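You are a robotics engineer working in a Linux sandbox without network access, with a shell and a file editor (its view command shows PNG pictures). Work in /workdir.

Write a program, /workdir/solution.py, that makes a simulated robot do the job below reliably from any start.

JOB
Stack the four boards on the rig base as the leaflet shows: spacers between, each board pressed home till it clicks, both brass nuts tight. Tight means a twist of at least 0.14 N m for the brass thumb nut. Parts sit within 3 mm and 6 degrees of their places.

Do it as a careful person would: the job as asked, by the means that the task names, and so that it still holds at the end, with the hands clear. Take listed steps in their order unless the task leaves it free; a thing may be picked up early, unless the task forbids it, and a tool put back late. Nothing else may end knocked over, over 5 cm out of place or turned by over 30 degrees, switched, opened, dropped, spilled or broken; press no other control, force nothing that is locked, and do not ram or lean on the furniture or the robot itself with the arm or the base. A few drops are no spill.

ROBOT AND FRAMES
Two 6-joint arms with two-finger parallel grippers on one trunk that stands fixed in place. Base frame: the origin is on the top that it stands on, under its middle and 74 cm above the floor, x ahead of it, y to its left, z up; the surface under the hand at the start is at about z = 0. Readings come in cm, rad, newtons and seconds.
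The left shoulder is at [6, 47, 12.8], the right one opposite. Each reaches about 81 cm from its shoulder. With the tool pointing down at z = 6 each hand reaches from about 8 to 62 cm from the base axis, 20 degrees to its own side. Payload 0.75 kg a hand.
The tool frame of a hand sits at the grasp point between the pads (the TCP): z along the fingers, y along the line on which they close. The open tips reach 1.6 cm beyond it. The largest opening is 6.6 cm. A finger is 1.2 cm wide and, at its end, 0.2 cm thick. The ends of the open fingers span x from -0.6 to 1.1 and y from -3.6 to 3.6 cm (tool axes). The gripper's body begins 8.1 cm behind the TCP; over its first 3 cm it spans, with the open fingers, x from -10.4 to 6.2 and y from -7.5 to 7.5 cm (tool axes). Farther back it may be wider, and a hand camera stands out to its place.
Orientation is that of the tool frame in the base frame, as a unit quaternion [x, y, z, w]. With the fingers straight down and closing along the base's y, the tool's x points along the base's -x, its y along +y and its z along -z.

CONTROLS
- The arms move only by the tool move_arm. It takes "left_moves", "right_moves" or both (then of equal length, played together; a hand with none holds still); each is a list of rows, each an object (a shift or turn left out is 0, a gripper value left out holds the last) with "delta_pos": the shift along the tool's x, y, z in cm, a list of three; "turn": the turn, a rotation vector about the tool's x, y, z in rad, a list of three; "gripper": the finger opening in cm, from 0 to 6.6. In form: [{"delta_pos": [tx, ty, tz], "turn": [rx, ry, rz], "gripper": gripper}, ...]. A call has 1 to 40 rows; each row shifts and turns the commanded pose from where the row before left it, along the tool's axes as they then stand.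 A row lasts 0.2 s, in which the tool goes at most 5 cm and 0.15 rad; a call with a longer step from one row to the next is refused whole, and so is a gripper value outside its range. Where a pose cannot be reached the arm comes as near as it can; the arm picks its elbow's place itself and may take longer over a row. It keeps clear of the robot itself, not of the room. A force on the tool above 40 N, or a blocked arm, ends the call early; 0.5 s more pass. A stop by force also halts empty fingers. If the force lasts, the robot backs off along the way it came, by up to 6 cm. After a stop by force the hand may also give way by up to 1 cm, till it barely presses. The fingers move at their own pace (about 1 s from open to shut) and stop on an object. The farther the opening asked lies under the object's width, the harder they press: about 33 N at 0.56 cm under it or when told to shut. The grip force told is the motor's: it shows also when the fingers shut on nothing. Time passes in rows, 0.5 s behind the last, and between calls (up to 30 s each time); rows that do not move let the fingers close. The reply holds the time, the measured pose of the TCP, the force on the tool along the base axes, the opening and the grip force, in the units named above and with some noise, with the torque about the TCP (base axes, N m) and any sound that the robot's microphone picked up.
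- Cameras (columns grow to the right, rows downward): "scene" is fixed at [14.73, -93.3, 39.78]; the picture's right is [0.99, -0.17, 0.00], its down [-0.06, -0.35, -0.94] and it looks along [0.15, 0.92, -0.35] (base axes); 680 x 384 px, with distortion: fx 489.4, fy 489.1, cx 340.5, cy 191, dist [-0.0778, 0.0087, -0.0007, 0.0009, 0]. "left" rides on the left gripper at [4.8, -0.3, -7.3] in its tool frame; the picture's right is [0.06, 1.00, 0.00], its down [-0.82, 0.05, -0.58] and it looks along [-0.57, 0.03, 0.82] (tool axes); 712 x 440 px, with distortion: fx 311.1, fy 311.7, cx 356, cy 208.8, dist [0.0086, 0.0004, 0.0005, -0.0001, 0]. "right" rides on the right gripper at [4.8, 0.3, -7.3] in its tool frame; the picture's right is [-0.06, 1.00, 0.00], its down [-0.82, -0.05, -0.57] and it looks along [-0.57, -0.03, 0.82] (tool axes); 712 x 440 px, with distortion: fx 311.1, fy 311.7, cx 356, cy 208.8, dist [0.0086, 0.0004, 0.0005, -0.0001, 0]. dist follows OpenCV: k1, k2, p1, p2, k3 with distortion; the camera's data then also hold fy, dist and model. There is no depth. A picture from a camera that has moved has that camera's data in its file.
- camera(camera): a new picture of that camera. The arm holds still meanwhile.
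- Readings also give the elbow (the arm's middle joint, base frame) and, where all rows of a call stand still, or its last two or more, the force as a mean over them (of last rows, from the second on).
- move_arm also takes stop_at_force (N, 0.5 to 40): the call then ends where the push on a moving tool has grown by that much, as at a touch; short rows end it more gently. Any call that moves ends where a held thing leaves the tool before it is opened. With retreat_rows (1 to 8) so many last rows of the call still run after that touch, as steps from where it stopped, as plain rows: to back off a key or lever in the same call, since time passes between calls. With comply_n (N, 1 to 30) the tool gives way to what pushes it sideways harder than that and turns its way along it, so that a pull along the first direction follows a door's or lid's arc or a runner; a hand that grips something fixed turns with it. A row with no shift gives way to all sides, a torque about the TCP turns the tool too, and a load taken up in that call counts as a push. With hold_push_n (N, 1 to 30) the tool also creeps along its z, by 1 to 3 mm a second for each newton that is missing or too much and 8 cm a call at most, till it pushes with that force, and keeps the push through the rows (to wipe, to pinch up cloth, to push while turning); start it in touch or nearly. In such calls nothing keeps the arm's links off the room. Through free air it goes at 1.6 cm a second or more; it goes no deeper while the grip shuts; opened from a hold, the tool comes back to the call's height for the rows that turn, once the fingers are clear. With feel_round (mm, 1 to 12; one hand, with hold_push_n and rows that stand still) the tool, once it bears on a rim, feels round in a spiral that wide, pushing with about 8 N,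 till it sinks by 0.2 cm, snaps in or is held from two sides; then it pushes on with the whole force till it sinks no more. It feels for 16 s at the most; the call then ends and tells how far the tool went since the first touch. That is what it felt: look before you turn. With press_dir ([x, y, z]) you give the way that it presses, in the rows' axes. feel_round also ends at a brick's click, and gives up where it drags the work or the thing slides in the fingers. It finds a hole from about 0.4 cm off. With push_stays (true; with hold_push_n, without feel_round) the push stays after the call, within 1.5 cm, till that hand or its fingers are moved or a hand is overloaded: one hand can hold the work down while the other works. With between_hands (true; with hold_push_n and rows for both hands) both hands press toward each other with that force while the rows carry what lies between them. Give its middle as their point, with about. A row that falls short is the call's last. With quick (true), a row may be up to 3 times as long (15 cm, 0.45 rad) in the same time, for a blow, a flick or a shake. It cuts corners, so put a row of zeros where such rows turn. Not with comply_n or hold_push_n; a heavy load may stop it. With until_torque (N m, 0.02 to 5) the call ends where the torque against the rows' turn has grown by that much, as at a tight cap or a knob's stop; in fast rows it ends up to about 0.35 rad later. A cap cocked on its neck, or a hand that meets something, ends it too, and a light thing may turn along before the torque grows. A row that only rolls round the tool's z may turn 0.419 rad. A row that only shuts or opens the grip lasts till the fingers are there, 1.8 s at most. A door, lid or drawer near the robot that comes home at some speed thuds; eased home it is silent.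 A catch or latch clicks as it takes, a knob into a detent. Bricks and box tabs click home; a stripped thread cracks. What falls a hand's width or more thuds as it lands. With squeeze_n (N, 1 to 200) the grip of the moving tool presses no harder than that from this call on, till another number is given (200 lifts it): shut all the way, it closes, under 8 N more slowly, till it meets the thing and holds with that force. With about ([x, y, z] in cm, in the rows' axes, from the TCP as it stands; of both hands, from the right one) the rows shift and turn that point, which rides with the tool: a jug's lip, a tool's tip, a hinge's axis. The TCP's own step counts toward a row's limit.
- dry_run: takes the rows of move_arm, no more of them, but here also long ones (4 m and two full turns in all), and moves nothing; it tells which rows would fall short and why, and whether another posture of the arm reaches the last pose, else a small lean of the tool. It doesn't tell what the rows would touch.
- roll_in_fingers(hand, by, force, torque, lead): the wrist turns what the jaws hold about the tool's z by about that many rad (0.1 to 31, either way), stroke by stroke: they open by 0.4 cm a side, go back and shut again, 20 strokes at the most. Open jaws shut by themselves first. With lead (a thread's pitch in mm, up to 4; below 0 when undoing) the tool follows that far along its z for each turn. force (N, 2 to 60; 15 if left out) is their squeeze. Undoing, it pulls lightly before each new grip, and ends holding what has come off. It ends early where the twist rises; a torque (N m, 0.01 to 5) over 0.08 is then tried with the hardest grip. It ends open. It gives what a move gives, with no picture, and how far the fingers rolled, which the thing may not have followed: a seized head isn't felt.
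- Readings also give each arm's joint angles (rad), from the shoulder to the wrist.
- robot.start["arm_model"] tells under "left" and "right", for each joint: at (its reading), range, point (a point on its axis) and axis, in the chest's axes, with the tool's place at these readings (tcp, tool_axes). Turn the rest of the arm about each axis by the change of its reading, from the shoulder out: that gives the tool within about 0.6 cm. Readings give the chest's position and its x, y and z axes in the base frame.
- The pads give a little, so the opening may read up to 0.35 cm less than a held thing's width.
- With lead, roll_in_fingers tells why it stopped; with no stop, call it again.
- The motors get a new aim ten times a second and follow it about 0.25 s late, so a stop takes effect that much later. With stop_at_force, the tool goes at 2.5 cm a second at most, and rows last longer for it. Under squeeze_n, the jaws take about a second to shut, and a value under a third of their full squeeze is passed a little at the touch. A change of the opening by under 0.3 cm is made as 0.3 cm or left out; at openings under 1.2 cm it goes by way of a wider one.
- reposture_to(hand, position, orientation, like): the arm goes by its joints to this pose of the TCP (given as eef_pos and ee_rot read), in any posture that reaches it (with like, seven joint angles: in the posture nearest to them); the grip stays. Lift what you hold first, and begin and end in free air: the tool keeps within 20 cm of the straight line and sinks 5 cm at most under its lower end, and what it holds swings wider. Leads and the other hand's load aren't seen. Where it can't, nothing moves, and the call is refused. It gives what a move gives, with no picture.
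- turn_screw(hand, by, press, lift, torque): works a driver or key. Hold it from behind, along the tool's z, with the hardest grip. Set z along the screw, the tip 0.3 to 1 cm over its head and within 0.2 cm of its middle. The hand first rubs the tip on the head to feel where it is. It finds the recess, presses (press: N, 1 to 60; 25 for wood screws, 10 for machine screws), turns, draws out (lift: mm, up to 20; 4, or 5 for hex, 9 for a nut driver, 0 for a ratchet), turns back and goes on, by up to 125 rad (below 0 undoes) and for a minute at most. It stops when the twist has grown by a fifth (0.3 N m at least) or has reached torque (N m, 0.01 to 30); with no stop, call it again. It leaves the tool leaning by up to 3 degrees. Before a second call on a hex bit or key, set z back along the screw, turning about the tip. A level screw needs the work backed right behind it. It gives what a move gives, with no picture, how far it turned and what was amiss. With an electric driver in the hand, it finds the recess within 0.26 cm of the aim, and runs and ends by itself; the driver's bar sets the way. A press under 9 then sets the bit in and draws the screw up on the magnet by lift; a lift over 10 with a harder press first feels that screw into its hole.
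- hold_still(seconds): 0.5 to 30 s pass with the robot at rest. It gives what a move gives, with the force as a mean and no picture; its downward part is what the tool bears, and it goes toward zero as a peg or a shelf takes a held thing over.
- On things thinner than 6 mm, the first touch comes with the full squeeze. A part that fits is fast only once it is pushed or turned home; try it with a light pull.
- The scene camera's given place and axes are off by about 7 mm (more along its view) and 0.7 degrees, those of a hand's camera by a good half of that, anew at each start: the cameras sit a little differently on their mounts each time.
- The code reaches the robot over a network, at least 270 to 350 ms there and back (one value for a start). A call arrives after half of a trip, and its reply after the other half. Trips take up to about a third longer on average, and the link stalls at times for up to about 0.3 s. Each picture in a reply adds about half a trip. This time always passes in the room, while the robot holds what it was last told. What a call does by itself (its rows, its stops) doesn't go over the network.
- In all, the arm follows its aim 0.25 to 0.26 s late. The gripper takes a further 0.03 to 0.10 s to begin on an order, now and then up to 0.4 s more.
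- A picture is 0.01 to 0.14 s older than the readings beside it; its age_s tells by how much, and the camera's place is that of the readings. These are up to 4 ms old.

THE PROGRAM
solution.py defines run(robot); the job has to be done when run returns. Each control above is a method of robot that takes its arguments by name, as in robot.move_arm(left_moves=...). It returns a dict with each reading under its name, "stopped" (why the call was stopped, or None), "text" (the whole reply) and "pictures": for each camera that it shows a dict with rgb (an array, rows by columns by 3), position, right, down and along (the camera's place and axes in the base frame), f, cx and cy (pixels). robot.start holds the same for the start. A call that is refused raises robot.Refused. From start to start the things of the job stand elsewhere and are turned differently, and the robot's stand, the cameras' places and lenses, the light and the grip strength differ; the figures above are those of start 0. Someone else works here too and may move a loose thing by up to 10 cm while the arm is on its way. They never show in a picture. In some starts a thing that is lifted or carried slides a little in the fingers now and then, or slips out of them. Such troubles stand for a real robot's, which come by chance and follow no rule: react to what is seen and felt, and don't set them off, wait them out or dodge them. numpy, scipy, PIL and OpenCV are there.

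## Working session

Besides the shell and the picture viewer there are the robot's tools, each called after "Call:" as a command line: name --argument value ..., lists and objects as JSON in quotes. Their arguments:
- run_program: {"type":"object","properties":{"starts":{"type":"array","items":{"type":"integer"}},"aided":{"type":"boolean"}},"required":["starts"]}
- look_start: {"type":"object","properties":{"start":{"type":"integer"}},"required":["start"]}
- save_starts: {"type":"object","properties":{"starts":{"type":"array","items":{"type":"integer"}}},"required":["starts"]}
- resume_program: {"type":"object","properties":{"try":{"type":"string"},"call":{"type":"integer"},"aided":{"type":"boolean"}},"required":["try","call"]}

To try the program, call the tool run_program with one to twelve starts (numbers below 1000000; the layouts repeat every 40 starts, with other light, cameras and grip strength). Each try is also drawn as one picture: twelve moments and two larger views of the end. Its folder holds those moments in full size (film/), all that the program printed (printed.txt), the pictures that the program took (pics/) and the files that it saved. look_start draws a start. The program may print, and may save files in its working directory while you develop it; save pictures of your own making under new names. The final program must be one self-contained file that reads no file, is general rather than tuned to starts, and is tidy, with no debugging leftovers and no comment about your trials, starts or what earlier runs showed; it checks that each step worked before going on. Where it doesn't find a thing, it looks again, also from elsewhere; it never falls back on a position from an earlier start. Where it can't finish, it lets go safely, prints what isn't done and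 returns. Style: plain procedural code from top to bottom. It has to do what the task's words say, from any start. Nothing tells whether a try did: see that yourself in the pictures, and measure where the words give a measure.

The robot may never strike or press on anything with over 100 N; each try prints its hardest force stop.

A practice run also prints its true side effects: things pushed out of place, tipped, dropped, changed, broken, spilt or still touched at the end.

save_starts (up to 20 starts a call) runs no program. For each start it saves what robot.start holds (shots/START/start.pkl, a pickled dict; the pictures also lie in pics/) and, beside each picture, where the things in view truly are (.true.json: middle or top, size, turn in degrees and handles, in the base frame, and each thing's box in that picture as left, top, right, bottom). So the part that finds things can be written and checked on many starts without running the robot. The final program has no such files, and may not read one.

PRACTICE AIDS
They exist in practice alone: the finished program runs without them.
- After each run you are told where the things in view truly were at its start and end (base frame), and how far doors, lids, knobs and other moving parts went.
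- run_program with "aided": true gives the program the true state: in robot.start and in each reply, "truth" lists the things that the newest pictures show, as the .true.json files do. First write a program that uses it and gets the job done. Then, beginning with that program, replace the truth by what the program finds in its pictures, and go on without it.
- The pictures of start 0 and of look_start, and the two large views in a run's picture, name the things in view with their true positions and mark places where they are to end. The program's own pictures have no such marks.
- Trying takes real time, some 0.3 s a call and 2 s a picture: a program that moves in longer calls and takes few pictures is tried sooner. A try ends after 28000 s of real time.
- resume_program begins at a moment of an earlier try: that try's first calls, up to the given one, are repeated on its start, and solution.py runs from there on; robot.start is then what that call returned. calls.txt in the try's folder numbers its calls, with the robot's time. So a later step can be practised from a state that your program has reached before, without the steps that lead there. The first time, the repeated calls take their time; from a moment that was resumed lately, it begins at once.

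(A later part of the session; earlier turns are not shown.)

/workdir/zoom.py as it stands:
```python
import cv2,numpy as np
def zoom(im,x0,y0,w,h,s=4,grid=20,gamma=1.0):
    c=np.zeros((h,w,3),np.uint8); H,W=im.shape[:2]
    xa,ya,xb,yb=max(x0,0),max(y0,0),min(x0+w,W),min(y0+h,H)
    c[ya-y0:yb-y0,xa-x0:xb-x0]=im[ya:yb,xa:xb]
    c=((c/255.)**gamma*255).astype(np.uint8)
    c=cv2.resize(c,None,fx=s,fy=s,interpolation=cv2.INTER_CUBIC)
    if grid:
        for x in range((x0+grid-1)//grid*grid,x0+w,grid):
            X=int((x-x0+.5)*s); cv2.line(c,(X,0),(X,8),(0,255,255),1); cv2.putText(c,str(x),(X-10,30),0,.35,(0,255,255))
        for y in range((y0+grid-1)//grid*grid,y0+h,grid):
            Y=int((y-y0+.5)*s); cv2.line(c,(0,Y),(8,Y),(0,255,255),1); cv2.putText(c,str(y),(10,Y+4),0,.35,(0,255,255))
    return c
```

View /workdir/tmp/m1.png

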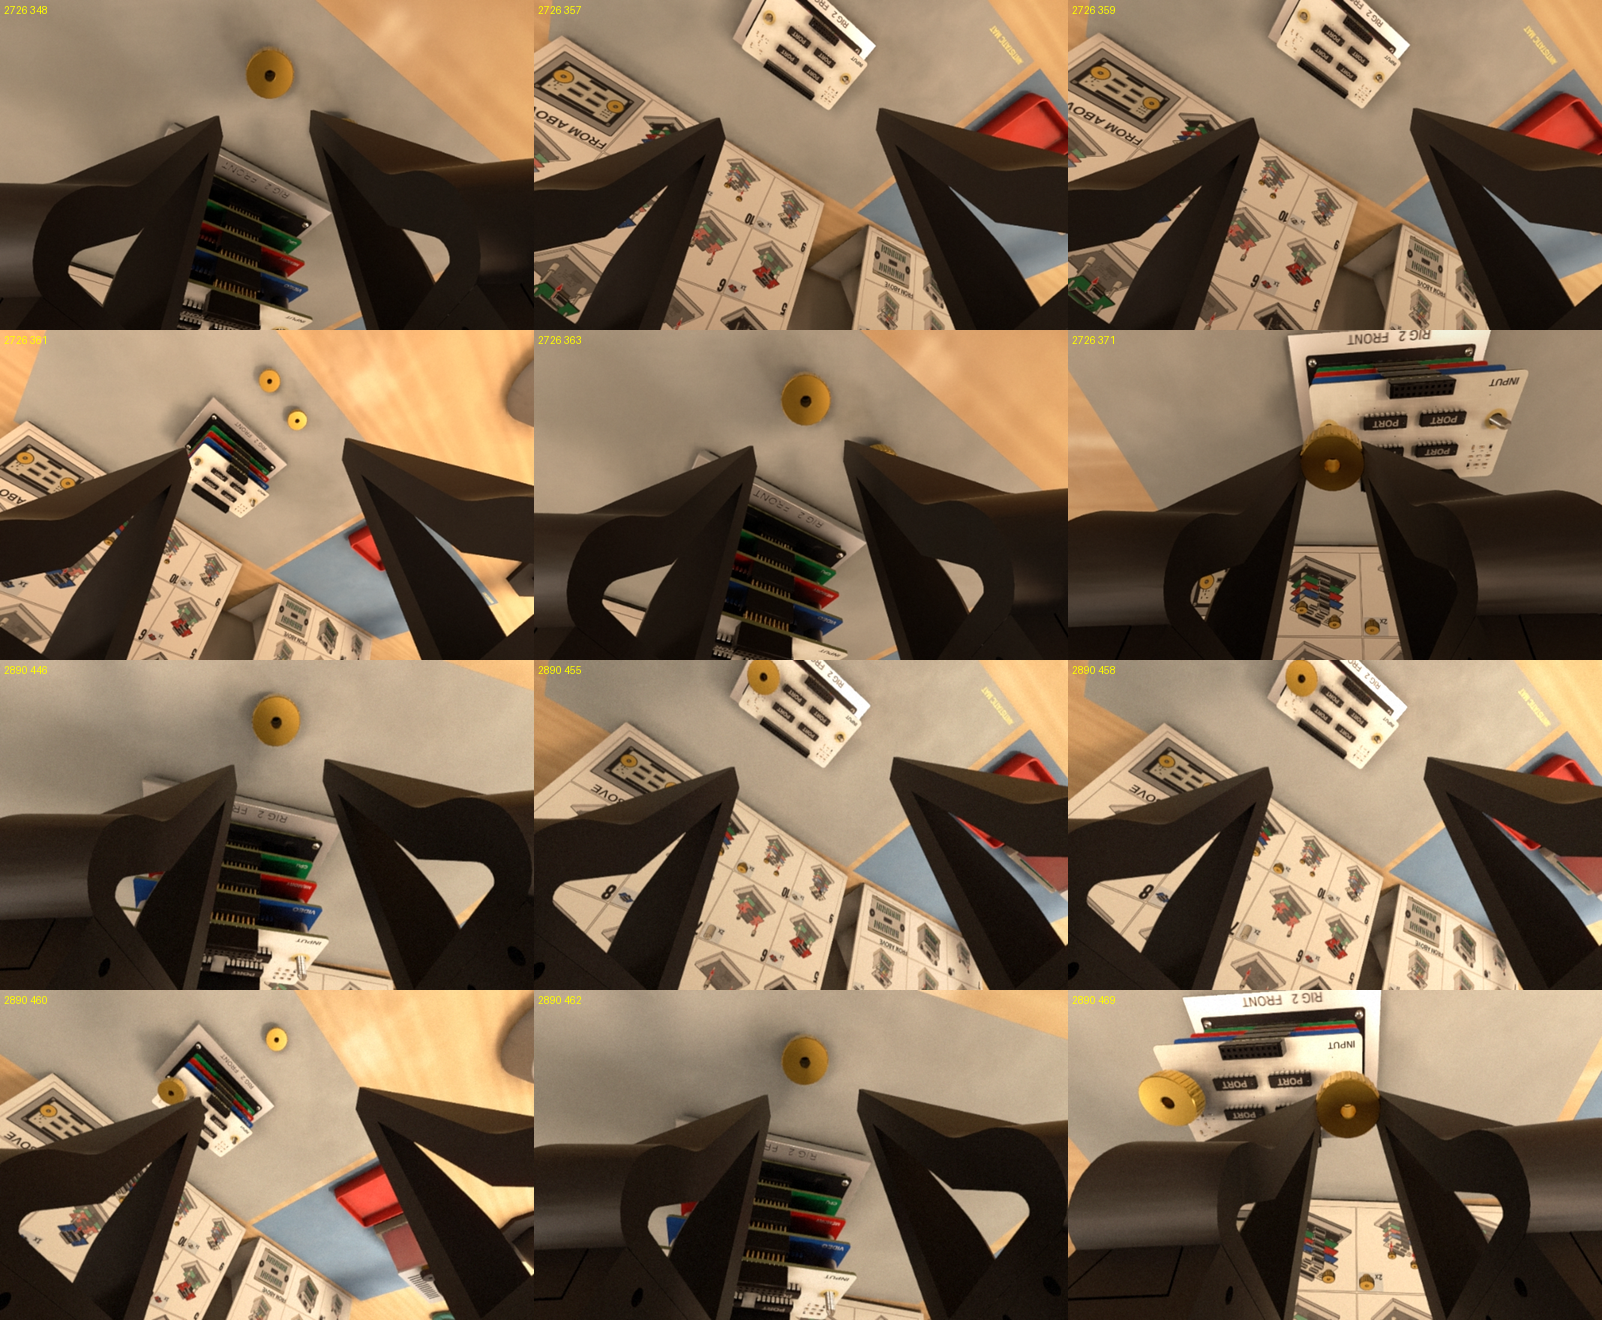

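Call:
run_program --starts '[3013,3054,3095,3136,3177,3218,3263,3305,3347,3391,3432,3474]' --aided false

```text
start 3013: the program ran to its end; ended at 990 s after 503 calls; force stops 0; side effects: none; picture: runs/042_start3013/film.png
truly, at the start (base frame, cm): nylon spacer middle [21.3, -11.9, 0.8], turned -28.0 degrees; nylon spacer middle [19.2, -27.2, 0.8], turned -64.0 degrees; nylon spacer middle [20.8, -15.8, 0.8], turned -109.0 degrees; nylon spacer middle [26.3, -33.2, 0.8], turned -69.0 degrees; nylon spacer middle [14.9, -17.5, 0.8], turned -121.0 degrees; nylon spacer middle [22.0, -40.9, 0.8], turned -70.0 degrees; nylon spacer middle [36.4, 3.0, 0.8], turned -99.0 degrees; nylon spacer middle [23.5, -46.0, 0.8], turned 130.0 degrees; green rig board middle [42.8, -38.7, 1.1], turned -69.0 degrees; red rig board middle [31.6, -7.1, 1.1], turned -96.0 degrees; blue rig board middle [32.0, -39.4, 1.1], turned -93.0 degrees; white rig board middle [42.4, -3.9, 1.1], turned -83.0 degrees; brass thumb nut middle [27.0, -16.8, 0.9], turned -95.0 degrees; brass thumb nut middle [24.0, -21.4, 0.9], turned -130.0 degrees; thumb nut middle [28.0, 36.2, 11.4], turned -90.0 degrees; cage lid middle [28.0, 29.0, 11.5], turned -90.0 degrees
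truly, at the end (base frame, cm): nylon spacer middle [34.9, -26.1, 4.3], turned -91.0 degrees; nylon spacer middle [34.8, -26.2, 7.7], turned -134.0 degrees; nylon spacer middle [34.9, -26.1, 6.0], turned -90.0 degrees; nylon spacer middle [34.9, -26.1, 2.6], turned -157.0 degrees; green rig board middle [35.5, -21.9, 3.5], turned -90.0 degrees; red rig board middle [35.5, -21.9, 5.2], turned -90.0 degrees; blue rig board middle [35.5, -21.9, 6.9], turned -90.0 degrees; white rig board middle [35.5, -21.9, 8.6], turned -90.0 degrees; brass thumb nut middle [34.9, -26.1, 9.5], turned -105.0 degrees; brass thumb nut middle [34.9, -17.7, 9.5], turned -162.0 degrees; thumb nut middle [28.0, 36.2, 11.4], turned -90.0 degrees; cage lid middle [28.0, 29.0, 11.5], turned -90.0 degrees; card stand middle [27.0, 44.0, 2.2], turned -90.0 degrees; card cage middle [28.0, 29.0, 5.8], turned -90.0 degrees; rig base middle [35.5, -21.9, 4.8], turned -90.0 degrees; thumb nut middle [28.0, 21.8, 11.4], turned -90.0 degrees
The nut on the right rod is tightened with a twist of 0.30 N m.
The nut on the left rod is tightened with a twist of 0.34 N m.
The four boards are stacked and clicked home, and both nuts are tight.

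start 3054: the program ran to its end; ended at 1062 s after 541 calls; force stops 0; side effects: none; picture: runs/042_start3054/film.png
truly, at the start (base frame, cm): nylon spacer middle [24.2, -13.6, 0.8], turned 129.0 degrees; nylon spacer middle [21.5, -32.3, 0.8], turned -97.0 degrees; nylon spacer middle [18.6, -10.0, 0.8], turned -93.0 degrees; nylon spacer middle [28.1, -29.3, 0.8], turned -112.0 degrees; nylon spacer middle [12.7, -18.9, 0.8], turned -114.0 degrees; nylon spacer middle [18.8, -37.4, 0.8], turned -109.0 degrees; nylon spacer middle [38.1, 6.1, 0.8], turned -88.0 degrees; nylon spacer middle [38.2, -31.8, 0.8], turned -105.0 degrees; green rig board middle [41.4, -42.2, 1.1], turned -87.0 degrees; red rig board middle [34.4, -5.7, 1.1], turned -78.0 degrees; blue rig board middle [32.8, -39.5, 1.1], turned -84.0 degrees; white rig board middle [42.8, -4.2, 1.1], turned -90.0 degrees; brass thumb nut middle [26.5, -19.0, 0.9], turned 17.0 degrees; brass thumb nut middle [23.6, -26.6, 0.9], turned -150.0 degrees; processor card middle [28.0, 33.2, 6.6], turned -90.0 degrees; cage lid middle [28.0, 29.0, 11.5], turned -90.0 degrees
truly, at the end (base frame, cm): nylon spacer middle [34.8, -26.1, 4.3], turned -150.0 degrees; nylon spacer middle [34.9, -26.1, 6.0], turned -144.0 degrees; green rig board middle [35.5, -21.9, 3.5], turned -91.0 degrees; red rig board middle [35.5, -21.9, 5.2], turned -91.0 degrees; blue rig board middle [35.5, -21.9, 6.9], turned -91.0 degrees; white rig board middle [35.5, -21.9, 8.6], turned -91.0 degrees; brass thumb nut middle [34.8, -26.1, 9.5], turned 19.0 degrees; brass thumb nut middle [35.0, -17.7, 9.5], turned 166.0 degrees; processor card middle [28.0, 33.2, 6.6], turned -90.0 degrees; cage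 lid middle [28.0, 29.0, 11.5], turned -90.0 degrees; new card middle [28.0, 30.4, 6.6], turned -90.0 degrees; rig base middle [35.5, -21.9, 4.8], turned -91.0 degrees; program card middle [28.0, 27.6, 6.6], turned -90.0 degrees; thumb nut middle [28.0, 21.8, 11.4], turned -90.0 degrees; card cage middle [28.0, 29.0, 5.8], turned -90.0 degrees; serial card middle [28.0, 24.8, 6.6], turned -90.0 degrees
The nut on the right rod is tightened with a twist of 0.32 N m.
The nut on the left rod is tightened with a twist of 0.30 N m.
The four boards are stacked and clicked home, and both nuts are tight.

start 3095: the program ran to its end; ended at 1090 s after 562 calls; force stops 0; side effects: none; picture: runs/042_start3095/film.png
truly, at the start (base frame, cm): nylon spacer middle [17.2, -12.9, 0.8], turned -106.0 degrees; nylon spacer middle [22.9, -19.1, 0.8], turned -114.0 degrees; nylon spacer middle [13.5, -14.0, 0.8], turned -58.0 degrees; nylon spacer middle [16.7, -22.9, 0.8], turned -115.0 degrees; nylon spacer middle [13.7, -7.0, 0.8], turned -101.0 degrees; nylon spacer middle [20.0, -29.1, 0.8], turned 128.0 degrees; nylon spacer middle [12.1, 2.7, 0.8], turned 86.0 degrees; nylon spacer middle [16.0, -31.1, 0.8], turned -123.0 degrees; green rig board middle [38.3, -37.1, 1.1], turned -75.0 degrees; red rig board middle [30.6, 0.5, 1.1], turned -89.0 degrees; blue rig board middle [28.5, -38.0, 1.1], turned -84.0 degrees; white rig board middle [40.5, 0.9, 1.1], turned 134.0 degrees; brass thumb nut middle [16.4, -18.3, 0.9], turned -106.0 degrees; brass thumb nut middle [22.3, -12.8, 0.9], turned -90.0 degrees; thumb nut middle [23.0, 41.2, 11.4], turned -90.0 degrees; cage lid middle [23.0, 34.0, 11.5], turned -90.0 degrees
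truly, at the end (base frame, cm): nylon spacer middle [29.9, -21.8, 4.3], turned -166.0 degrees; nylon spacer middle [29.9, -21.8, 6.0], turned -109.0 degrees; nylon spacer middle [29.8, -21.9, 7.7], turned -172.0 degrees; nylon spacer middle [29.9, -21.9, 2.6], turned 89.0 degrees; green rig board middle [29.8, -17.6, 3.5], turned -81.0 degrees; red rig board middle [29.8, -17.6, 5.2], turned -81.0 degrees; blue rig board middle [29.8, -17.6, 6.9], turned -81.0 degrees; white rig board middle [29.8, -17.6, 8.6], turned -81.0 degrees; brass thumb nut middle [28.6, -13.5, 9.5], turned 173.0 degrees; brass thumb nut middle [29.9, -21.8, 9.5], turned -96.0 degrees; thumb nut middle [23.0, 41.2, 11.4], turned -90.0 degrees; cage lid middle [23.0, 34.0, 11.5], turned -90.0 degrees; leaflet middle [59.0, 34.0, 13.3], turned -90.0 degrees; card stand middle [22.0, 49.0, 2.2], turned -90.0 degrees; card cage middle [23.0, 34.0, 5.8], turned -90.0 degrees; thumb nut middle [23.0, 26.8, 11.4], turned -90.0 degrees
The nut on the right rod is tightened with a twist of 0.30 N m.
The nut on the left rod is tightened with a twist of 0.32 N m.
The four boards are stacked and clicked home, and both nuts are tight.

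start 3136: the program ran to its end; ended at 978 s after 522 calls; force stops 0; side effects: none; picture: runs/042_start3136/film.png
truly, at the start (base frame, cm): nylon spacer middle [27.0, -18.2, 0.8], turned 7.0 degrees; nylon spacer middle [26.3, -23.3, 0.8], turned -80.0 degrees; nylon spacer middle [30.2, -11.7, 0.8], turned -99.0 degrees; nylon spacer middle [29.2, -37.8, 0.8], turned 173.0 degrees; nylon spacer middle [13.9, -14.1, 0.8], turned -88.0 degrees; nylon spacer middle [30.2, -33.3, 0.8], turned -60.0 degrees; nylon spacer middle [26.9, -9.1, 0.8], turned -122.0 degrees; nylon spacer middle [21.1, -36.0, 0.8], turned -104.0 degrees; green rig board middle [46.7, -40.8, 1.1], turned -104.0 degrees; red rig board middle [33.2, -1.8, 1.1], turned -77.0 degrees; blue rig board middle [38.0, -41.9, 1.1], turned -95.0 degrees; white rig board middle [44.8, -6.6, 1.1], turned -82.0 degrees; brass thumb nut middle [20.8, -20.7, 0.9], turned -114.0 degrees; brass thumb nut middle [22.3, -27.2, 0.9], turned -98.0 degrees; thumb nut middle [28.0, 36.2, 11.4], turned -90.0 degrees; card stand middle [27.0, 44.0, 2.2], turned -90.0 degrees
truly, at the end (base frame, cm): nylon spacer middle [34.8, -26.1, 7.7], turned 8.0 degrees; nylon spacer middle [34.9, -26.1, 6.0], turned -93.0 degrees; nylon spacer middle [34.8, -26.1, 2.6], turned -47.0 degrees; nylon spacer middle [34.8, -26.0, 4.3], turned -98.0 degrees; green rig board middle [35.5, -21.9, 3.5], turned -91.0 degrees; red rig board middle [35.5, -21.9, 5.2], turned -91.0 degrees; blue rig board middle [35.5, -21.9, 6.9], turned -91.0 degrees; white rig board middle [35.5, -21.9, 8.6], turned -91.0 degrees; brass thumb nut middle [35.0, -17.7, 9.5], turned 165.0 degrees; brass thumb nut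 middle [34.8, -26.1, 9.5], turned -162.0 degrees; thumb nut middle [28.0, 36.2, 11.4], turned -90.0 degrees; card stand middle [27.0, 44.0, 2.2], turned -90.0 degrees; cage lid middle [28.0, 29.0, 11.5], turned -90.0 degrees; card cage middle [28.0, 29.0, 5.8], turned -90.0 degrees; thumb nut middle [28.0, 21.8, 11.4], turned -90.0 degrees; rig base middle [35.5, -21.9, 4.8], turned -91.0 degrees
The nut on the right rod is tightened with a twist of 0.33 N m.
The nut on the left rod is tightened with a twist of 0.32 N m.
The four boards are stacked and clicked home, and both nuts are tight.

start 3177: the program ran to its end; ended at 1026 s after 521 calls; force stops 0; side effects: none; picture: runs/042_start3177/film.png
truly, at the start (base frame, cm): nylon spacer middle [22.3, -27.7, 0.8], turned -97.0 degrees; nylon spacer middle [14.6, -31.3, 0.8], turned -101.0 degrees; nylon spacer middle [18.1, -16.9, 0.8], turned -100.0 degrees; nylon spacer middle [17.5, -37.5, 0.8], turned -60.0 degrees; nylon spacer middle [20.8, -8.6, 0.8], turned -68.0 degrees; nylon spacer middle [21.9, -31.5, 0.8], turned -57.0 degrees; nylon spacer middle [19.4, -4.6, 0.8], turned -100.0 degrees; nylon spacer middle [18.1, -52.2, 0.8], turned -121.0 degrees; green rig board middle [38.9, -43.7, 1.1], turned 152.0 degrees; red rig board middle [27.4, -11.7, 1.1], turned -105.0 degrees; blue rig board middle [27.7, -42.2, 1.1], turned -91.0 degrees; white rig board middle [40.8, -7.3, 1.1], turned -109.0 degrees; brass thumb nut middle [17.0, -22.8, 0.9], turned -61.0 degrees; brass thumb nut middle [21.8, -23.1, 0.9], turned 82.0 degrees; thumb nut middle [23.0, 31.2, 11.4], turned -90.0 degrees; rig base middle [30.5, -27.0, 4.8], turned -90.0 degrees
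truly, at the end (base frame, cm): green rig board middle [30.5, -26.9, 3.5], turned -90.0 degrees; red rig board middle [30.5, -26.9, 5.2], turned -90.0 degrees; blue rig board middle [30.5, -26.9, 6.9], turned -90.0 degrees; white rig board middle [30.5, -26.9, 8.6], turned -90.0 degrees; brass thumb nut middle [29.9, -22.7, 9.5], turned -127.0 degrees; brass thumb nut middle [29.9, -31.1, 9.5], turned 92.0 degrees; rig base middle [30.5, -26.9, 4.8], turned -90.0 degrees; thumb nut middle [23.0, 31.2, 11.4], turned -90.0 degrees; processor card middle [23.0, 28.2, 6.6], turned -90.0 degrees; cage lid middle [23.0, 24.0, 11.5], turned -90.0 degrees; card stand middle [22.0, 39.0, 2.2], turned -90.0 degrees; new card middle [23.0, 25.4, 6.6], turned -90.0 degrees; leaflet middle [57.4, -29.9, 13.3], turned -89.0 degrees; leaflet middle [59.0, 24.0, 13.3], turned -90.0 degrees; program card middle [23.0, 22.6, 6.6], turned -90.0 degrees; card cage middle [23.0, 24.0, 5.8], turned -90.0 degrees
The nut on the right rod is tightened with a twist of 0.28 N m.
The nut on the left rod is tightened with a twist of 0.32 N m.
The four boards are stacked and clicked home, and both nuts are tight.

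start 3218: the program ran to its end; ended at 1046 s after 525 calls; force stops 0; side effects: none; picture: runs/042_start3218/film.png
truly, at the start (base frame, cm): nylon spacer middle [20.7, -22.0, 0.8], turned -64.0 degrees; nylon spacer middle [19.9, -34.2, 0.8], turned -122.0 degrees; nylon spacer middle [14.9, -20.8, 0.8], turned 165.0 degrees; nylon spacer middle [20.6, -38.1, 0.8], turned -58.0 degrees; nylon spacer middle [17.0, -8.0, 0.8], turned -21.0 degrees; nylon spacer middle [16.0, -39.5, 0.8], turned -78.0 degrees; nylon spacer middle [16.2, -12.7, 0.8], turned -111.0 degrees; nylon spacer middle [34.7, -53.4, 0.8], turned -51.0 degrees; green rig board middle [37.8, -42.1, 1.1], turned -77.0 degrees; red rig board middle [28.2, -7.8, 1.1], turned -76.0 degrees; blue rig board middle [28.3, -41.4, 1.1], turned -99.0 degrees; white rig board middle [38.8, -10.8, 1.1], turned -92.0 degrees; brass thumb nut middle [16.8, -27.7, 0.9], turned -100.0 degrees; brass thumb nut middle [20.9, -29.4, 0.9], turned -90.0 degrees; thumb nut middle [23.0, 16.8, 11.4], turned -90.0 degrees; red tray middle [23.3, 6.4, 1.3], turned -90.0 degrees
truly, at the end (base frame, cm): green rig board middle [30.4, -27.0, 3.5], turned -89.0 degrees; red rig board middle [30.4, -27.0, 5.2], turned -89.0 degrees; blue rig board middle [30.4, -27.0, 6.9], turned -89.0 degrees; white rig board middle [30.4, -27.0, 8.6], turned -89.0 degrees; brass thumb nut middle [29.9, -31.2, 9.5], turned -134.0 degrees; brass thumb nut middle [29.7, -22.8, 9.5], turned -100.0 degrees; cage lid middle [23.0, 24.0, 11.5], turned -90.0 degrees; rig base middle [30.4, -27.0, 4.8], turned -89.0 degrees; card cage middle [23.0, 24.0, 5.8], turned -90.0 degrees; thumb nut middle [23.0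, 16.8, 11.4], turned -90.0 degrees; leaflet middle [57.0, -32.4, 13.3], turned -84.0 degrees; leaflet middle [59.0, 24.0, 13.3], turned -90.0 degrees; red tray middle [23.3, 6.4, 1.3], turned -90.0 degrees; black cartridge middle [22.0, -72.6, 0.9], turned -84.0 degrees
The nut on the right rod is tightened with a twist of 0.32 N m.
The nut on the left rod is tightened with a twist of 0.33 N m.
The four boards are stacked and clicked home, and both nuts are tight.

start 3263: the program ran to its end; ended at 989 s after 526 calls; force stops 0; side effects: none; picture: runs/042_start3263/film.png
truly, at the start (base frame, cm): nylon spacer middle [27.5, -11.2, 0.8], turned -93.0 degrees; nylon spacer middle [21.1, -24.9, 0.8], turned -110.0 degrees; nylon spacer middle [26.6, -36.1, 0.8], turned -143.0 degrees; nylon spacer middle [17.2, -32.0, 0.8], turned -92.0 degrees; nylon spacer middle [24.4, -47.6, 0.8], turned -95.0 degrees; green rig board middle [41.7, -36.0, 1.1], turned -100.0 degrees; red rig board middle [33.0, -8.3, 1.1], turned -89.0 degrees; blue rig board middle [32.3, -39.3, 1.1], turned -87.0 degrees; white rig board middle [43.0, -3.2, 1.1], turned -72.0 degrees; brass thumb nut middle [22.7, -17.2, 0.9], turned -94.0 degrees; brass thumb nut middle [25.0, -24.9, 0.9], turned -85.0 degrees; thumb nut middle [28.0, 36.2, 11.4], turned -90.0 degrees; cage lid middle [28.0, 29.0, 11.5], turned -90.0 degrees; processor card middle [28.0, 33.2, 6.6], turned -90.0 degrees; new card middle [28.0, 30.4, 6.6], turned -90.0 degrees; card stand middle [27.0, 44.0, 2.2], turned -90.0 degrees
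truly, at the end (base frame, cm): green rig board middle [35.4, -22.0, 3.5], turned -92.0 degrees; red rig board middle [35.4, -22.0, 5.2], turned -92.0 degrees; blue rig board middle [35.4, -22.0, 6.9], turned -93.0 degrees; white rig board middle [35.4, -22.0, 8.6], turned -93.0 degrees; brass thumb nut middle [35.0, -17.8, 9.5], turned -158.0 degrees; brass thumb nut middle [34.6, -26.2, 9.5], turned -115.0 degrees; thumb nut middle [28.0, 36.2, 11.4], turned -90.0 degrees; cage lid middle [28.0, 29.0, 11.5], turned -90.0 degrees; processor card middle [28.0, 33.2, 6.6], turned -90.0 degrees; new card middle [28.0, 30.4, 6.6], turned -90.0 degrees; rig base middle [35.4, -22.0, 4.8], turned -92.0 degrees; card stand middle [27.0, 44.0, 2.2], turned -90.0 degrees; program card middle [28.0, 27.6, 6.6], turned -90.0 degrees; thumb nut middle [28.0, 21.8, 11.4], turned -90.0 degrees; card cage middle [28.0, 29.0, 5.8], turned -90.0 degrees; serial card middle [28.0, 24.8, 6.6], turned -90.0 degrees
The nut on the right rod is tightened with a twist of 0.34 N m.
The nut on the left rod is tightened with a twist of 0.48 N m.
The four boards are stacked and clicked home, and both nuts are tight.

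start 3305: the program ran to its end; ended at 1090 s after 561 calls; force stops 0; side effects: none; picture: runs/042_start3305/film.png
truly, at the start (base frame, cm): nylon spacer middle [27.8, -6.6, 0.8], turned -56.0 degrees; nylon spacer middle [20.9, -20.0, 0.8], turned -74.0 degrees; nylon spacer middle [19.1, -9.0, 0.8], turned 101.0 degrees; nylon spacer middle [21.6, -26.7, 0.8], turned -103.0 degrees; nylon spacer middle [39.0, -0.4, 0.8], turned -58.0 degrees; nylon spacer middle [25.8, -28.7, 0.8], turned -97.0 degrees; nylon spacer middle [23.6, 3.5, 0.8], turned -80.0 degrees; nylon spacer middle [31.6, -37.0, 0.8], turned -78.0 degrees; green rig board middle [41.0, -27.9, 1.1], turned -89.0 degrees; red rig board middle [32.3, 8.5, 1.1], turned -97.0 degrees; blue rig board middle [32.4, -26.7, 1.1], turned 101.0 degrees; white rig board middle [43.5, 7.8, 1.1], turned -84.0 degrees; brass thumb nut middle [25.7, -10.1, 0.9], turned -87.0 degrees; brass thumb nut middle [22.9, -15.5, 0.9], turned -106.0 degrees; black cartridge middle [27.0, -57.6, 0.9], turned -84.0 degrees; rig base middle [35.5, -12.0, 4.8], turned -90.0 degrees
truly, at the end (base frame, cm): nylon spacer middle [34.9, -16.1, 7.7], turned -58.0 degrees; nylon spacer middle [34.9, -16.1, 6.0], turned -131.0 degrees; nylon spacer middle [34.9, -7.7, 7.7], turned 32.0 degrees; nylon spacer middle [34.9, -7.7, 6.0], turned -157.0 degrees; nylon spacer middle [34.8, -16.1, 2.6], turned -90.0 degrees; nylon spacer middle [34.9, -7.7, 2.6], turned -130.0 degrees; nylon spacer middle [34.9, -7.6, 4.3], turned -148.0 degrees; nylon spacer middle [34.9, -16.0, 4.3], turned -90.0 degrees; green rig board middle [35.5, -11.9, 3.5], turned -90.0 degrees; red rig board middle [35.5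, -11.9, 5.2], turned -90.0 degrees; blue rig board middle [35.5, -11.9, 6.9], turned -90.0 degrees; white rig board middle [35.5, -11.9, 8.6], turned -90.0 degrees; brass thumb nut middle [34.9, -7.7, 9.5], turned -90.0 degrees; brass thumb nut middle [34.9, -16.1, 9.5], turned -157.0 degrees; card cage middle [28.0, 39.0, 5.8], turned -90.0 degrees; red tray middle [28.3, 21.4, 1.3], turned -90.0 degrees
The nut on the right rod is tightened with a twist of 0.36 N m.
The nut on the left rod is tightened with a twist of 0.38 N m.
The four boards are stacked and clicked home, and both nuts are tight.

start 3347: the program ran to its end; ended at 967 s after 509 calls; force stops 0; side effects: none; picture: runs/042_start3347/film.png
truly, at the start (base frame, cm): nylon spacer middle [18.1, -13.2, 0.8], turned -116.0 degrees; nylon spacer middle [27.6, -22.7, 0.8], turned -123.0 degrees; nylon spacer middle [17.1, -7.9, 0.8], turned -117.0 degrees; nylon spacer middle [17.4, -24.9, 0.8], turned 171.0 degrees; nylon spacer middle [22.2, 6.7, 0.8], turned 64.0 degrees; nylon spacer middle [13.7, -20.4, 0.8], turned -61.0 degrees; nylon spacer middle [23.5, -1.9, 0.8], turned -110.0 degrees; green rig board middle [45.1, -25.5, 1.1], turned -87.0 degrees; red rig board middle [34.2, 4.9, 1.1], turned -86.0 degrees; blue rig board middle [33.5, -32.8, 1.1], turned -120.0 degrees; white rig board middle [42.0, 5.5, 1.1], turned -94.0 degrees; brass thumb nut middle [25.7, -7.9, 0.9], turned -94.0 degrees; brass thumb nut middle [26.4, -12.3, 0.9], turned -95.0 degrees; rig base middle [35.5, -12.0, 4.8], turned -90.0 degrees; black cartridge middle [27.0, -57.6, 0.9], turned -84.0 degrees; pink chip case middle [26.7, -65.4, 1.0], turned -95.0 degrees
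truly, at the end (base frame, cm): nylon spacer middle [35.0, -7.7, 7.7], turned -178.0 degrees; nylon spacer middle [34.9, -16.1, 7.7], turned 172.0 degrees; nylon spacer middle [34.9, -16.1, 6.0], turned 109.0 degrees; nylon spacer middle [34.9, -16.1, 4.3], turned 1.0 degrees; nylon spacer middle [34.9, -16.1, 2.6], turned -180.0 degrees; green rig board middle [35.5, -11.9, 3.5], turned -90.0 degrees; red rig board middle [35.5, -11.9, 5.2], turned -90.0 degrees; blue rig board middle [35.5, -11.9, 6.9], turned -90.0 degrees; white rig board middle [35.5, -11.9, 8.6], turned -90.0 degrees; brass thumb nut middle [34.9, -16.1, 9.5], turned 137.0 degrees; brass thumb nut middle [34.9, -7.7, 9.5], turned -91.0 degrees; thumb nut middle [28.0, 46.2, 11.4], turned -90.0 degrees; cage lid middle [28.0, 39.0, 11.5], turned -90.0 degrees; thumb nut middle [28.0, 31.8, 11.4], turned -90.0 degrees; processor card middle [28.0, 43.2, 6.6], turned -90.0 degrees; new card middle [28.0, 40.4, 6.6], turned -90.0 degrees
The nut on the right rod is tightened with a twist of 0.41 N m.
The nut on the left rod is tightened with a twist of 0.37 N m.
The four boards are stacked and clicked home, and both nuts are tight.

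start 3391: the program ran to its end; ended at 1107 s after 543 calls; force stops 0; side effects: none; picture: runs/042_start3391/film.png
truly, at the start (base frame, cm): nylon spacer middle [14.2, -25.1, 0.8], turned -122.0 degrees; nylon spacer middle [26.6, -31.7, 0.8], turned -19.0 degrees; nylon spacer middle [17.8, -38.3, 0.8], turned 119.0 degrees; nylon spacer middle [21.8, -45.9, 0.8], turned -116.0 degrees; green rig board middle [36.9, -37.4, 1.1], turned -77.0 degrees; red rig board middle [27.8, -5.0, 1.1], turned -97.0 degrees; blue rig board middle [27.5, -40.4, 1.1], turned -93.0 degrees; white rig board middle [39.7, -1.8, 1.1], turned -77.0 degrees; brass thumb nut middle [16.2, -19.2, 0.9], turned -99.0 degrees; brass thumb nut middle [20.8, -23.1, 0.9], turned 171.0 degrees; thumb nut middle [23.0, 36.2, 11.4], turned -90.0 degrees; processor card middle [23.0, 33.2, 6.6], turned -90.0 degrees; cage lid middle [23.0, 29.0, 11.5], turned -90.0 degrees; card stand middle [22.0, 44.0, 2.2], turned -90.0 degrees; new card middle [23.0, 30.4, 6.6], turned -90.0 degrees; leaflet middle [59.0, 29.0, 13.3], turned -90.0 degrees
truly, at the end (base frame, cm): nylon spacer middle [29.9, -26.1, 6.0], turned 135.0 degrees; nylon spacer middle [29.9, -26.2, 7.7], turned 176.0 degrees; nylon spacer middle [30.0, -26.2, 4.3], turned 93.0 degrees; nylon spacer middle [29.9, -26.2, 2.6], turned -122.0 degrees; green rig board middle [30.5, -22.0, 3.5], turned -90.0 degrees; red rig board middle [30.5, -22.0, 5.2], turned -90.0 degrees; blue rig board middle [30.5, -22.0, 6.9], turned -90.0 degrees; white rig board middle [30.5, -22.0, 8.6], turned -90.0 degrees; brass thumb nut middle [9.8, -23.4, 0.9], turned -89.0 degrees; brass thumb nut middle [29.9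, -26.2, 9.5], turned 159.0 degrees; thumb nut middle [23.0, 36.2, 11.4], turned -90.0 degrees; processor card middle [23.0, 33.2, 6.6], turned -90.0 degrees; cage lid middle [23.0, 29.0, 11.5], turned -90.0 degrees; card stand middle [22.0, 44.0, 2.2], turned -90.0 degrees; new card middle [23.0, 30.4, 6.6], turned -90.0 degrees; rig base middle [30.5, -22.0, 4.8], turned -90.0 degrees
The nut on the right rod left the fingers.
The nut on the right rod is tightened with a twist of 0.42 N m.
Stopped, because no nut was found. Not done: nut on the left rod

start 3432: the program ran to its end; ended at 960 s after 502 calls; force stops 0; side effects: none; picture: runs/042_start3432/film.png
truly, at the start (base frame, cm): nylon spacer middle [23.7, -7.3, 0.8], turned -120.0 degrees; nylon spacer middle [19.7, -15.5, 0.8], turned -75.0 degrees; nylon spacer middle [11.5, -15.8, 0.8], turned 136.0 degrees; nylon spacer middle [19.6, -26.4, 0.8], turned -114.0 degrees; nylon spacer middle [15.1, -2.4, 0.8], turned -59.0 degrees; nylon spacer middle [9.1, -31.5, 0.8], turned 154.0 degrees; nylon spacer middle [13.7, 0.8, 0.8], turned -120.0 degrees; nylon spacer middle [16.8, -40.6, 0.8], turned -79.0 degrees; green rig board middle [41.2, -36.1, 1.1], turned -122.0 degrees; red rig board middle [27.6, 2.0, 1.1], turned -86.0 degrees; blue rig board middle [30.3, -38.1, 1.1], turned -91.0 degrees; white rig board middle [40.9, 1.2, 1.1], turned -69.0 degrees; brass thumb nut middle [15.7, -16.8, 0.9], turned 162.0 degrees; brass thumb nut middle [17.1, -10.8, 0.9], turned -83.0 degrees; red tray middle [23.3, 16.4, 1.3], turned -90.0 degrees; rig base middle [30.5, -17.0, 4.8], turned -90.0 degrees
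truly, at the end (base frame, cm): nylon spacer middle [29.7, -21.0, 2.6], turned 148.0 degrees; nylon spacer middle [29.8, -21.0, 6.0], turned 54.0 degrees; nylon spacer middle [29.7, -21.0, 4.3], turned -137.0 degrees; nylon spacer middle [29.7, -21.0, 7.7], turned 159.0 degrees; green rig board middle [30.4, -16.8, 3.5], turned -91.0 degrees; red rig board middle [30.4, -16.8, 5.2], turned -91.0 degrees; blue rig board middle [30.4, -16.8, 6.9], turned -91.0 degrees; white rig board middle [30.4, -16.8, 8.6], turned -91.0 degrees; brass thumb nut middle [29.9, -12.6, 9.5], turned 89.0 degrees; brass thumb nut middle [29.8, -21.0, 9.5], turned -171.0 degrees; card cage middle [23.0, 34.0, 5.8], turned -90.0 degrees; rig base middle [30.4, -16.8, 4.8], turned -91.0 degrees; red tray middle [23.3, 16.4, 1.3], turned -90.0 degrees; leaflet middle [59.0, 34.0, 13.3], turned -90.0 degrees; black cartridge middle [22.0, -62.6, 0.9], turned -84.0 degrees; pink chip case middle [21.7, -70.4, 1.0], turned -95.0 degrees
The nut on the right rod is tightened with a twist of 0.33 N m.
The nut on the left rod is tightened with a twist of 0.40 N m.
The four boards are stacked and clicked home, and both nuts are tight.

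start 3474: the program ran to its end; ended at 976 s after 508 calls; force stops 0; side effects: none; picture: runs/042_start3474/film.png
truly, at the start (base frame, cm): nylon spacer middle [23.4, -7.5, 0.8], turned -113.0 degrees; nylon spacer middle [17.0, -22.9, 0.8], turned -56.0 degrees; nylon spacer middle [17.1, -14.9, 0.8], turned -126.0 degrees; nylon spacer middle [23.8, -28.3, 0.8], turned -121.0 degrees; nylon spacer middle [17.8, -0.8, 0.8], turned -62.0 degrees; nylon spacer middle [12.8, -33.9, 0.8], turned -120.0 degrees; nylon spacer middle [13.2, -5.9, 0.8], turned 14.0 degrees; nylon spacer middle [19.3, -30.5, 0.8], turned -92.0 degrees; green rig board middle [36.3, -35.4, 1.1], turned -89.0 degrees; red rig board middle [29.4, -2.4, 1.1], turned -95.0 degrees; blue rig board middle [26.6, -37.1, 1.1], turned -86.0 degrees; white rig board middle [38.1, 0.5, 1.1], turned -84.0 degrees; brass thumb nut middle [21.6, -12.4, 0.9], turned -110.0 degrees; brass thumb nut middle [22.1, -19.0, 0.9], turned -59.0 degrees; cage lid middle [23.0, 34.0, 11.5], turned -90.0 degrees; leaflet middle [59.0, 34.0, 13.3], turned -90.0 degrees
truly, at the end (base frame, cm): nylon spacer middle [29.9, -21.1, 2.6], turned 142.0 degrees; nylon spacer middle [29.9, -21.1, 6.0], turned -123.0 degrees; nylon spacer middle [29.9, -21.2, 4.3], turned -177.0 degrees; nylon spacer middle [29.9, -21.1, 7.7], turned -135.0 degrees; green rig board middle [30.5, -16.9, 3.5], turned -90.0 degrees; red rig board middle [30.5, -16.9, 5.2], turned -90.0 degrees; blue rig board middle [30.5, -16.9, 6.9], turned -90.0 degrees; white rig board middle [30.5, -16.9, 8.6], turned -90.0 degrees; brass thumb nut middle [29.9, -12.8, 9.5], turned -107.0 degrees; brass thumb nut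 middle [29.9, -21.2, 9.5], turned -44.0 degrees; cage lid middle [23.0, 34.0, 11.5], turned -90.0 degrees; leaflet middle [59.0, 34.0, 13.3], turned -90.0 degrees; thumb nut middle [23.0, 26.8, 11.4], turned -90.0 degrees; rig base middle [30.5, -16.9, 4.8], turned -90.0 degrees; card cage middle [23.0, 34.0, 5.8], turned -90.0 degrees; black cartridge middle [22.0, -62.6, 0.9], turned -84.0 degrees
The nut on the right rod is tightened with a twist of 0.31 N m.
The nut on the left rod is tightened with a twist of 0.31 N m.
The four boards are stacked and clicked home, and both nuts are tight.
```

```bash
cd /workdir && ls runs/042_start3391/pics | grep png | tr '\n' ' ' | tail -c 800; echo; cat > tmp/mont.py <<'EOF'
import sys, glob
from PIL import Image, ImageDraw
run, ns = sys.argv[1], [int(n) for n in sys.argv[2:]]
cols = 3 if len(ns) <= 12 else 5
W = 1600 // cols; H = W * 440 // 712
out = Image.new('RGB', (cols * W, -(-len(ns) // cols) * H))
for k, n in enumerate(ns):
    im = Image.open(f'runs/{run}/pics/{n:03d}_right.png').convert('RGB').resize((W, H), Image.LANCZOS)
    ImageDraw.Draw(im).text((4, 4), f'{n}', fill=(255, 255, 0))
    out.paste(im, (k % cols * W, k // cols * H))
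out.save('tmp/m1.png')
EOF
cat dev.py devhook.py
```

```text
g 282_right.png 291_right.png 293_right.png 301_right.png 314_right.png 316_right.png 329_right.png 331_right.png 336_right.png 341_right.png 353_right.png 365_right.png 367_right.png 369_right.png 372_right.png 379_right.png 389_right.png 394_right.png 403_right.png 414_right.png 428_right.png 441_right.png 452_right.png 463_right.png 475_right.png 478_right.png 480_right.png 482_right.png 484_right.png 486_right.png 488_right.png 490_right.png 493_right.png 495_right.png 497_right.png 499_right.png 501_right.png 503_right.png 505_right.png 508_right.png 510_right.png 512_right.png 514_right.png 516_right.png 518_right.png 521_right.png 523_right.png 525_right.png 527_right.png 529_right.png 543_right.png 559_right.png 574_right.png 591_right.png 594_right.png 596_right.png 598_right.png 
import glob,pickle,json,sys,os,time
for f in sorted(glob.glob('/workdir/src/*.py')): exec(open(f).read())
from scipy.spatial.transform import Rotation as Rot
np.set_printoptions(suppress=True,linewidth=200,precision=2)
from mont import mont
from zoom import zoom
def cam_of(p):
    u,_,vt=np.linalg.svd(np.stack([p['right'],p['down'],p['along']],1)); return pose(p['position'],u@vt)
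def tool_of(r): return pose(r['right_eef_pos'],Rot.from_quat(r['right_ee_rot']).as_matrix())
def bgr(a): return np.clip(a[:,:,::-1],0,255).astype(np.uint8).copy()
def loadlog(d):
    L=[]
    with open(d+'/log.pkl','rb') as f:
        while True:
            try: L.append(pickle.load(f))
            except EOFError: break
    return L
def views_of(L,final=True):
    """views with the run's final calibration"""
    last=[e for e in L if e[0]=='state']
    V=[]
    for e in L:
        if e[0]=='view':
            v=dict(e[2]); v['rgb']=cv2.imdecode(v['rgb'],1).astype(np.float32); v['n']=e[1]; v['tag']=e[3]; v['S']=e[4]
            S.update(e[4])
            if final and last:
                S.update(last[-1][2]); v['camera']=true_camera(v,S['numbers']); v['tool']=correction(v['links'],S['numbers'])@v['given']@inverse(S['mount'])
            v['clear']=clear_of_fingers(v,5); V.append(v)
    return V
def draw(im,v,pts,col=(255,0,255),r=1,off=(0,0),s=1):
    for u in project(v,v['camera'],np.atleast_2d(pts)):
        u=(u-off+.5)*s-.5
        if np.abs(u).max()<5000: cv2.circle(im,(int(round(u[0]*16)),int(round(u[1]*16))),int(r*16),col,-1,cv2.LINE_AA,4)
def own_of(L):
    """transform from true base coordinates to the run's own, and the first calibrated state"""
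    st=next(e[4] if e[0]=='view' else e[2] for e in L if e[0]=='view' and e[4]['calibrated'] or e[0]=='state' and e[2].get('calibrated'))
    t=next(t for e in L if e[0]=='call' for t in e[4].get('truth') or [] if t['name']=='rig base')
    return st['rig']@inverse(flat(*t['centre'][:2],np.radians(t['yaw']+90))),st

# ---- development hooks (never part of the final file)
import pickle, time, traceback, copy
np.set_printoptions(suppress=True, linewidth=200, precision=2)
class Spy:
    def __init__(self, robot):
        self._r = robot; self.start = robot.start; self.Refused = robot.Refused; self.n = 0; self.truth = robot.start.get('truth')
    def __getattr__(self, name):
        def call(**k):
            r = getattr(self._r, name)(**k)
            if name != 'dry_run': self.n += 1
            if isinstance(r, dict):
                if r.get('truth'): self.truth = r['truth']
                dump('call', self.n, name, k, {a: b for a, b in r.items() if a != 'pictures'})
                if r.get('heard') or r.get('stopped'): LOG('  !', self.n, name, r.get('heard'), (r.get('stopped') or '')[:110], r.get('right_opening'))
            return r
        return call
def dump(*a):
    with open('log.pkl', 'ab') as f: pickle.dump(a, f)
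def LOG(*a):
    with open('trace.txt', 'a') as f: print(*a, file=f)
def fmt(x):
    if isinstance(x, np.ndarray) and x.shape == (6,): return str((x * [10, 10, 10, 57, 57, 57]).round(1))
    if isinstance(x, (float, np.floating)): return '%.2f' % x
    return str(x)
def trace(tag, *a):
    r = S['reply']; LOG('  ', ROBOT.n, tag, *map(fmt, a), *([] if tag in ('rig', 'load', 'board', 'round', 'spacer', 'fallen', 'calibration') else ['F', r['right_wrist_force'], 'Tz', r['right_ft_torque'][2]]))
_look = look
def look(robot):
    v = _look(robot); w = dict(v); w['rgb'] = cv2.imencode('.png', v['rgb'].astype(np.uint8))[1]; w.pop('clear')
    dump('view', robot.n, w, S.get('tag'), {k: v for k, v in S.items() if k not in ('reply', 'sightings')}); return v
def snap(robot):
    dump('state', robot.n, {k: v for k, v in S.items() if k != 'reply'})
def tie(robot):
    t = [t for t in robot.start.get('truth') or [] if t['name'] == 'rig base'] or truths(robot, 'rig base')
    if t: t = t[0]; S['own'] = S['rig'] @ inverse(flat(*t['centre'][:2], np.radians(t['yaw'] + 90)))
def own(p): return carry(S['own'], p)
def truths(robot, name): return [t for t in robot.truth or [] if t['name'] == name]
def tagged(name):
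    f = globals()[name]
    def g(robot, *a, **k):
        old = S.get('tag'); S['tag'] = name
        if name == 'survey' and 'own' not in S: tie(robot)
        if name in ('put_on', 'stand_up') or name == 'tighten': snap(robot); LOG(robot.n, name, *[x for x in a if not isinstance(x, np.ndarray)], 't', S['reply']['clock'])
        try: return f(robot, *a, **k)
        finally: S['tag'] = old
    globals()[name] = g
for _n in ('calibrate', 'survey', 'pick', 'hover', 'put_on', 'is_in_place', 'stand_up', 'next_part', 'locate_rig', 'tighten'): tagged(_n)
def restore(robot, run, n):
    global ROBOT
    robot = ROBOT = Spy(robot); robot.n = n; S.update(load=None, clicks=0)
    with open(f'/workdir/runs/{run}/log.pkl', 'rb') as f:
        while True:
            try: e = pickle.load(f)
            except EOFError: break
            if e[1] > n: break
            if e[0] == 'state': S.update(e[2])
            if e[0] == 'view': S.update(e[4])
            if e[0] == 'call' and 'right_eef_pos' in e[4]: last = e[4]
            if e[0] == 'call' and e[4].get('truth'): robot.truth = e[4]['truth']
    note(last); S.setdefault('aim', S['q'].copy()); snap(robot); return robot
_run = run
def run(robot):
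    global ROBOT
    robot = ROBOT = Spy(robot)
    try: _run(robot)
    except Exception: LOG(' | '.join(traceback.format_exc().split('\n')[-8:])); print(traceback.format_exc()[-120:])
    snap(robot); LOG('end', robot.n)
```

```bash
cd /workdir && python3 tmp/mont.py 042_start3391 353 365 367 369 475 478 480 482 529 543 591 594
```

```text
(no output)
```

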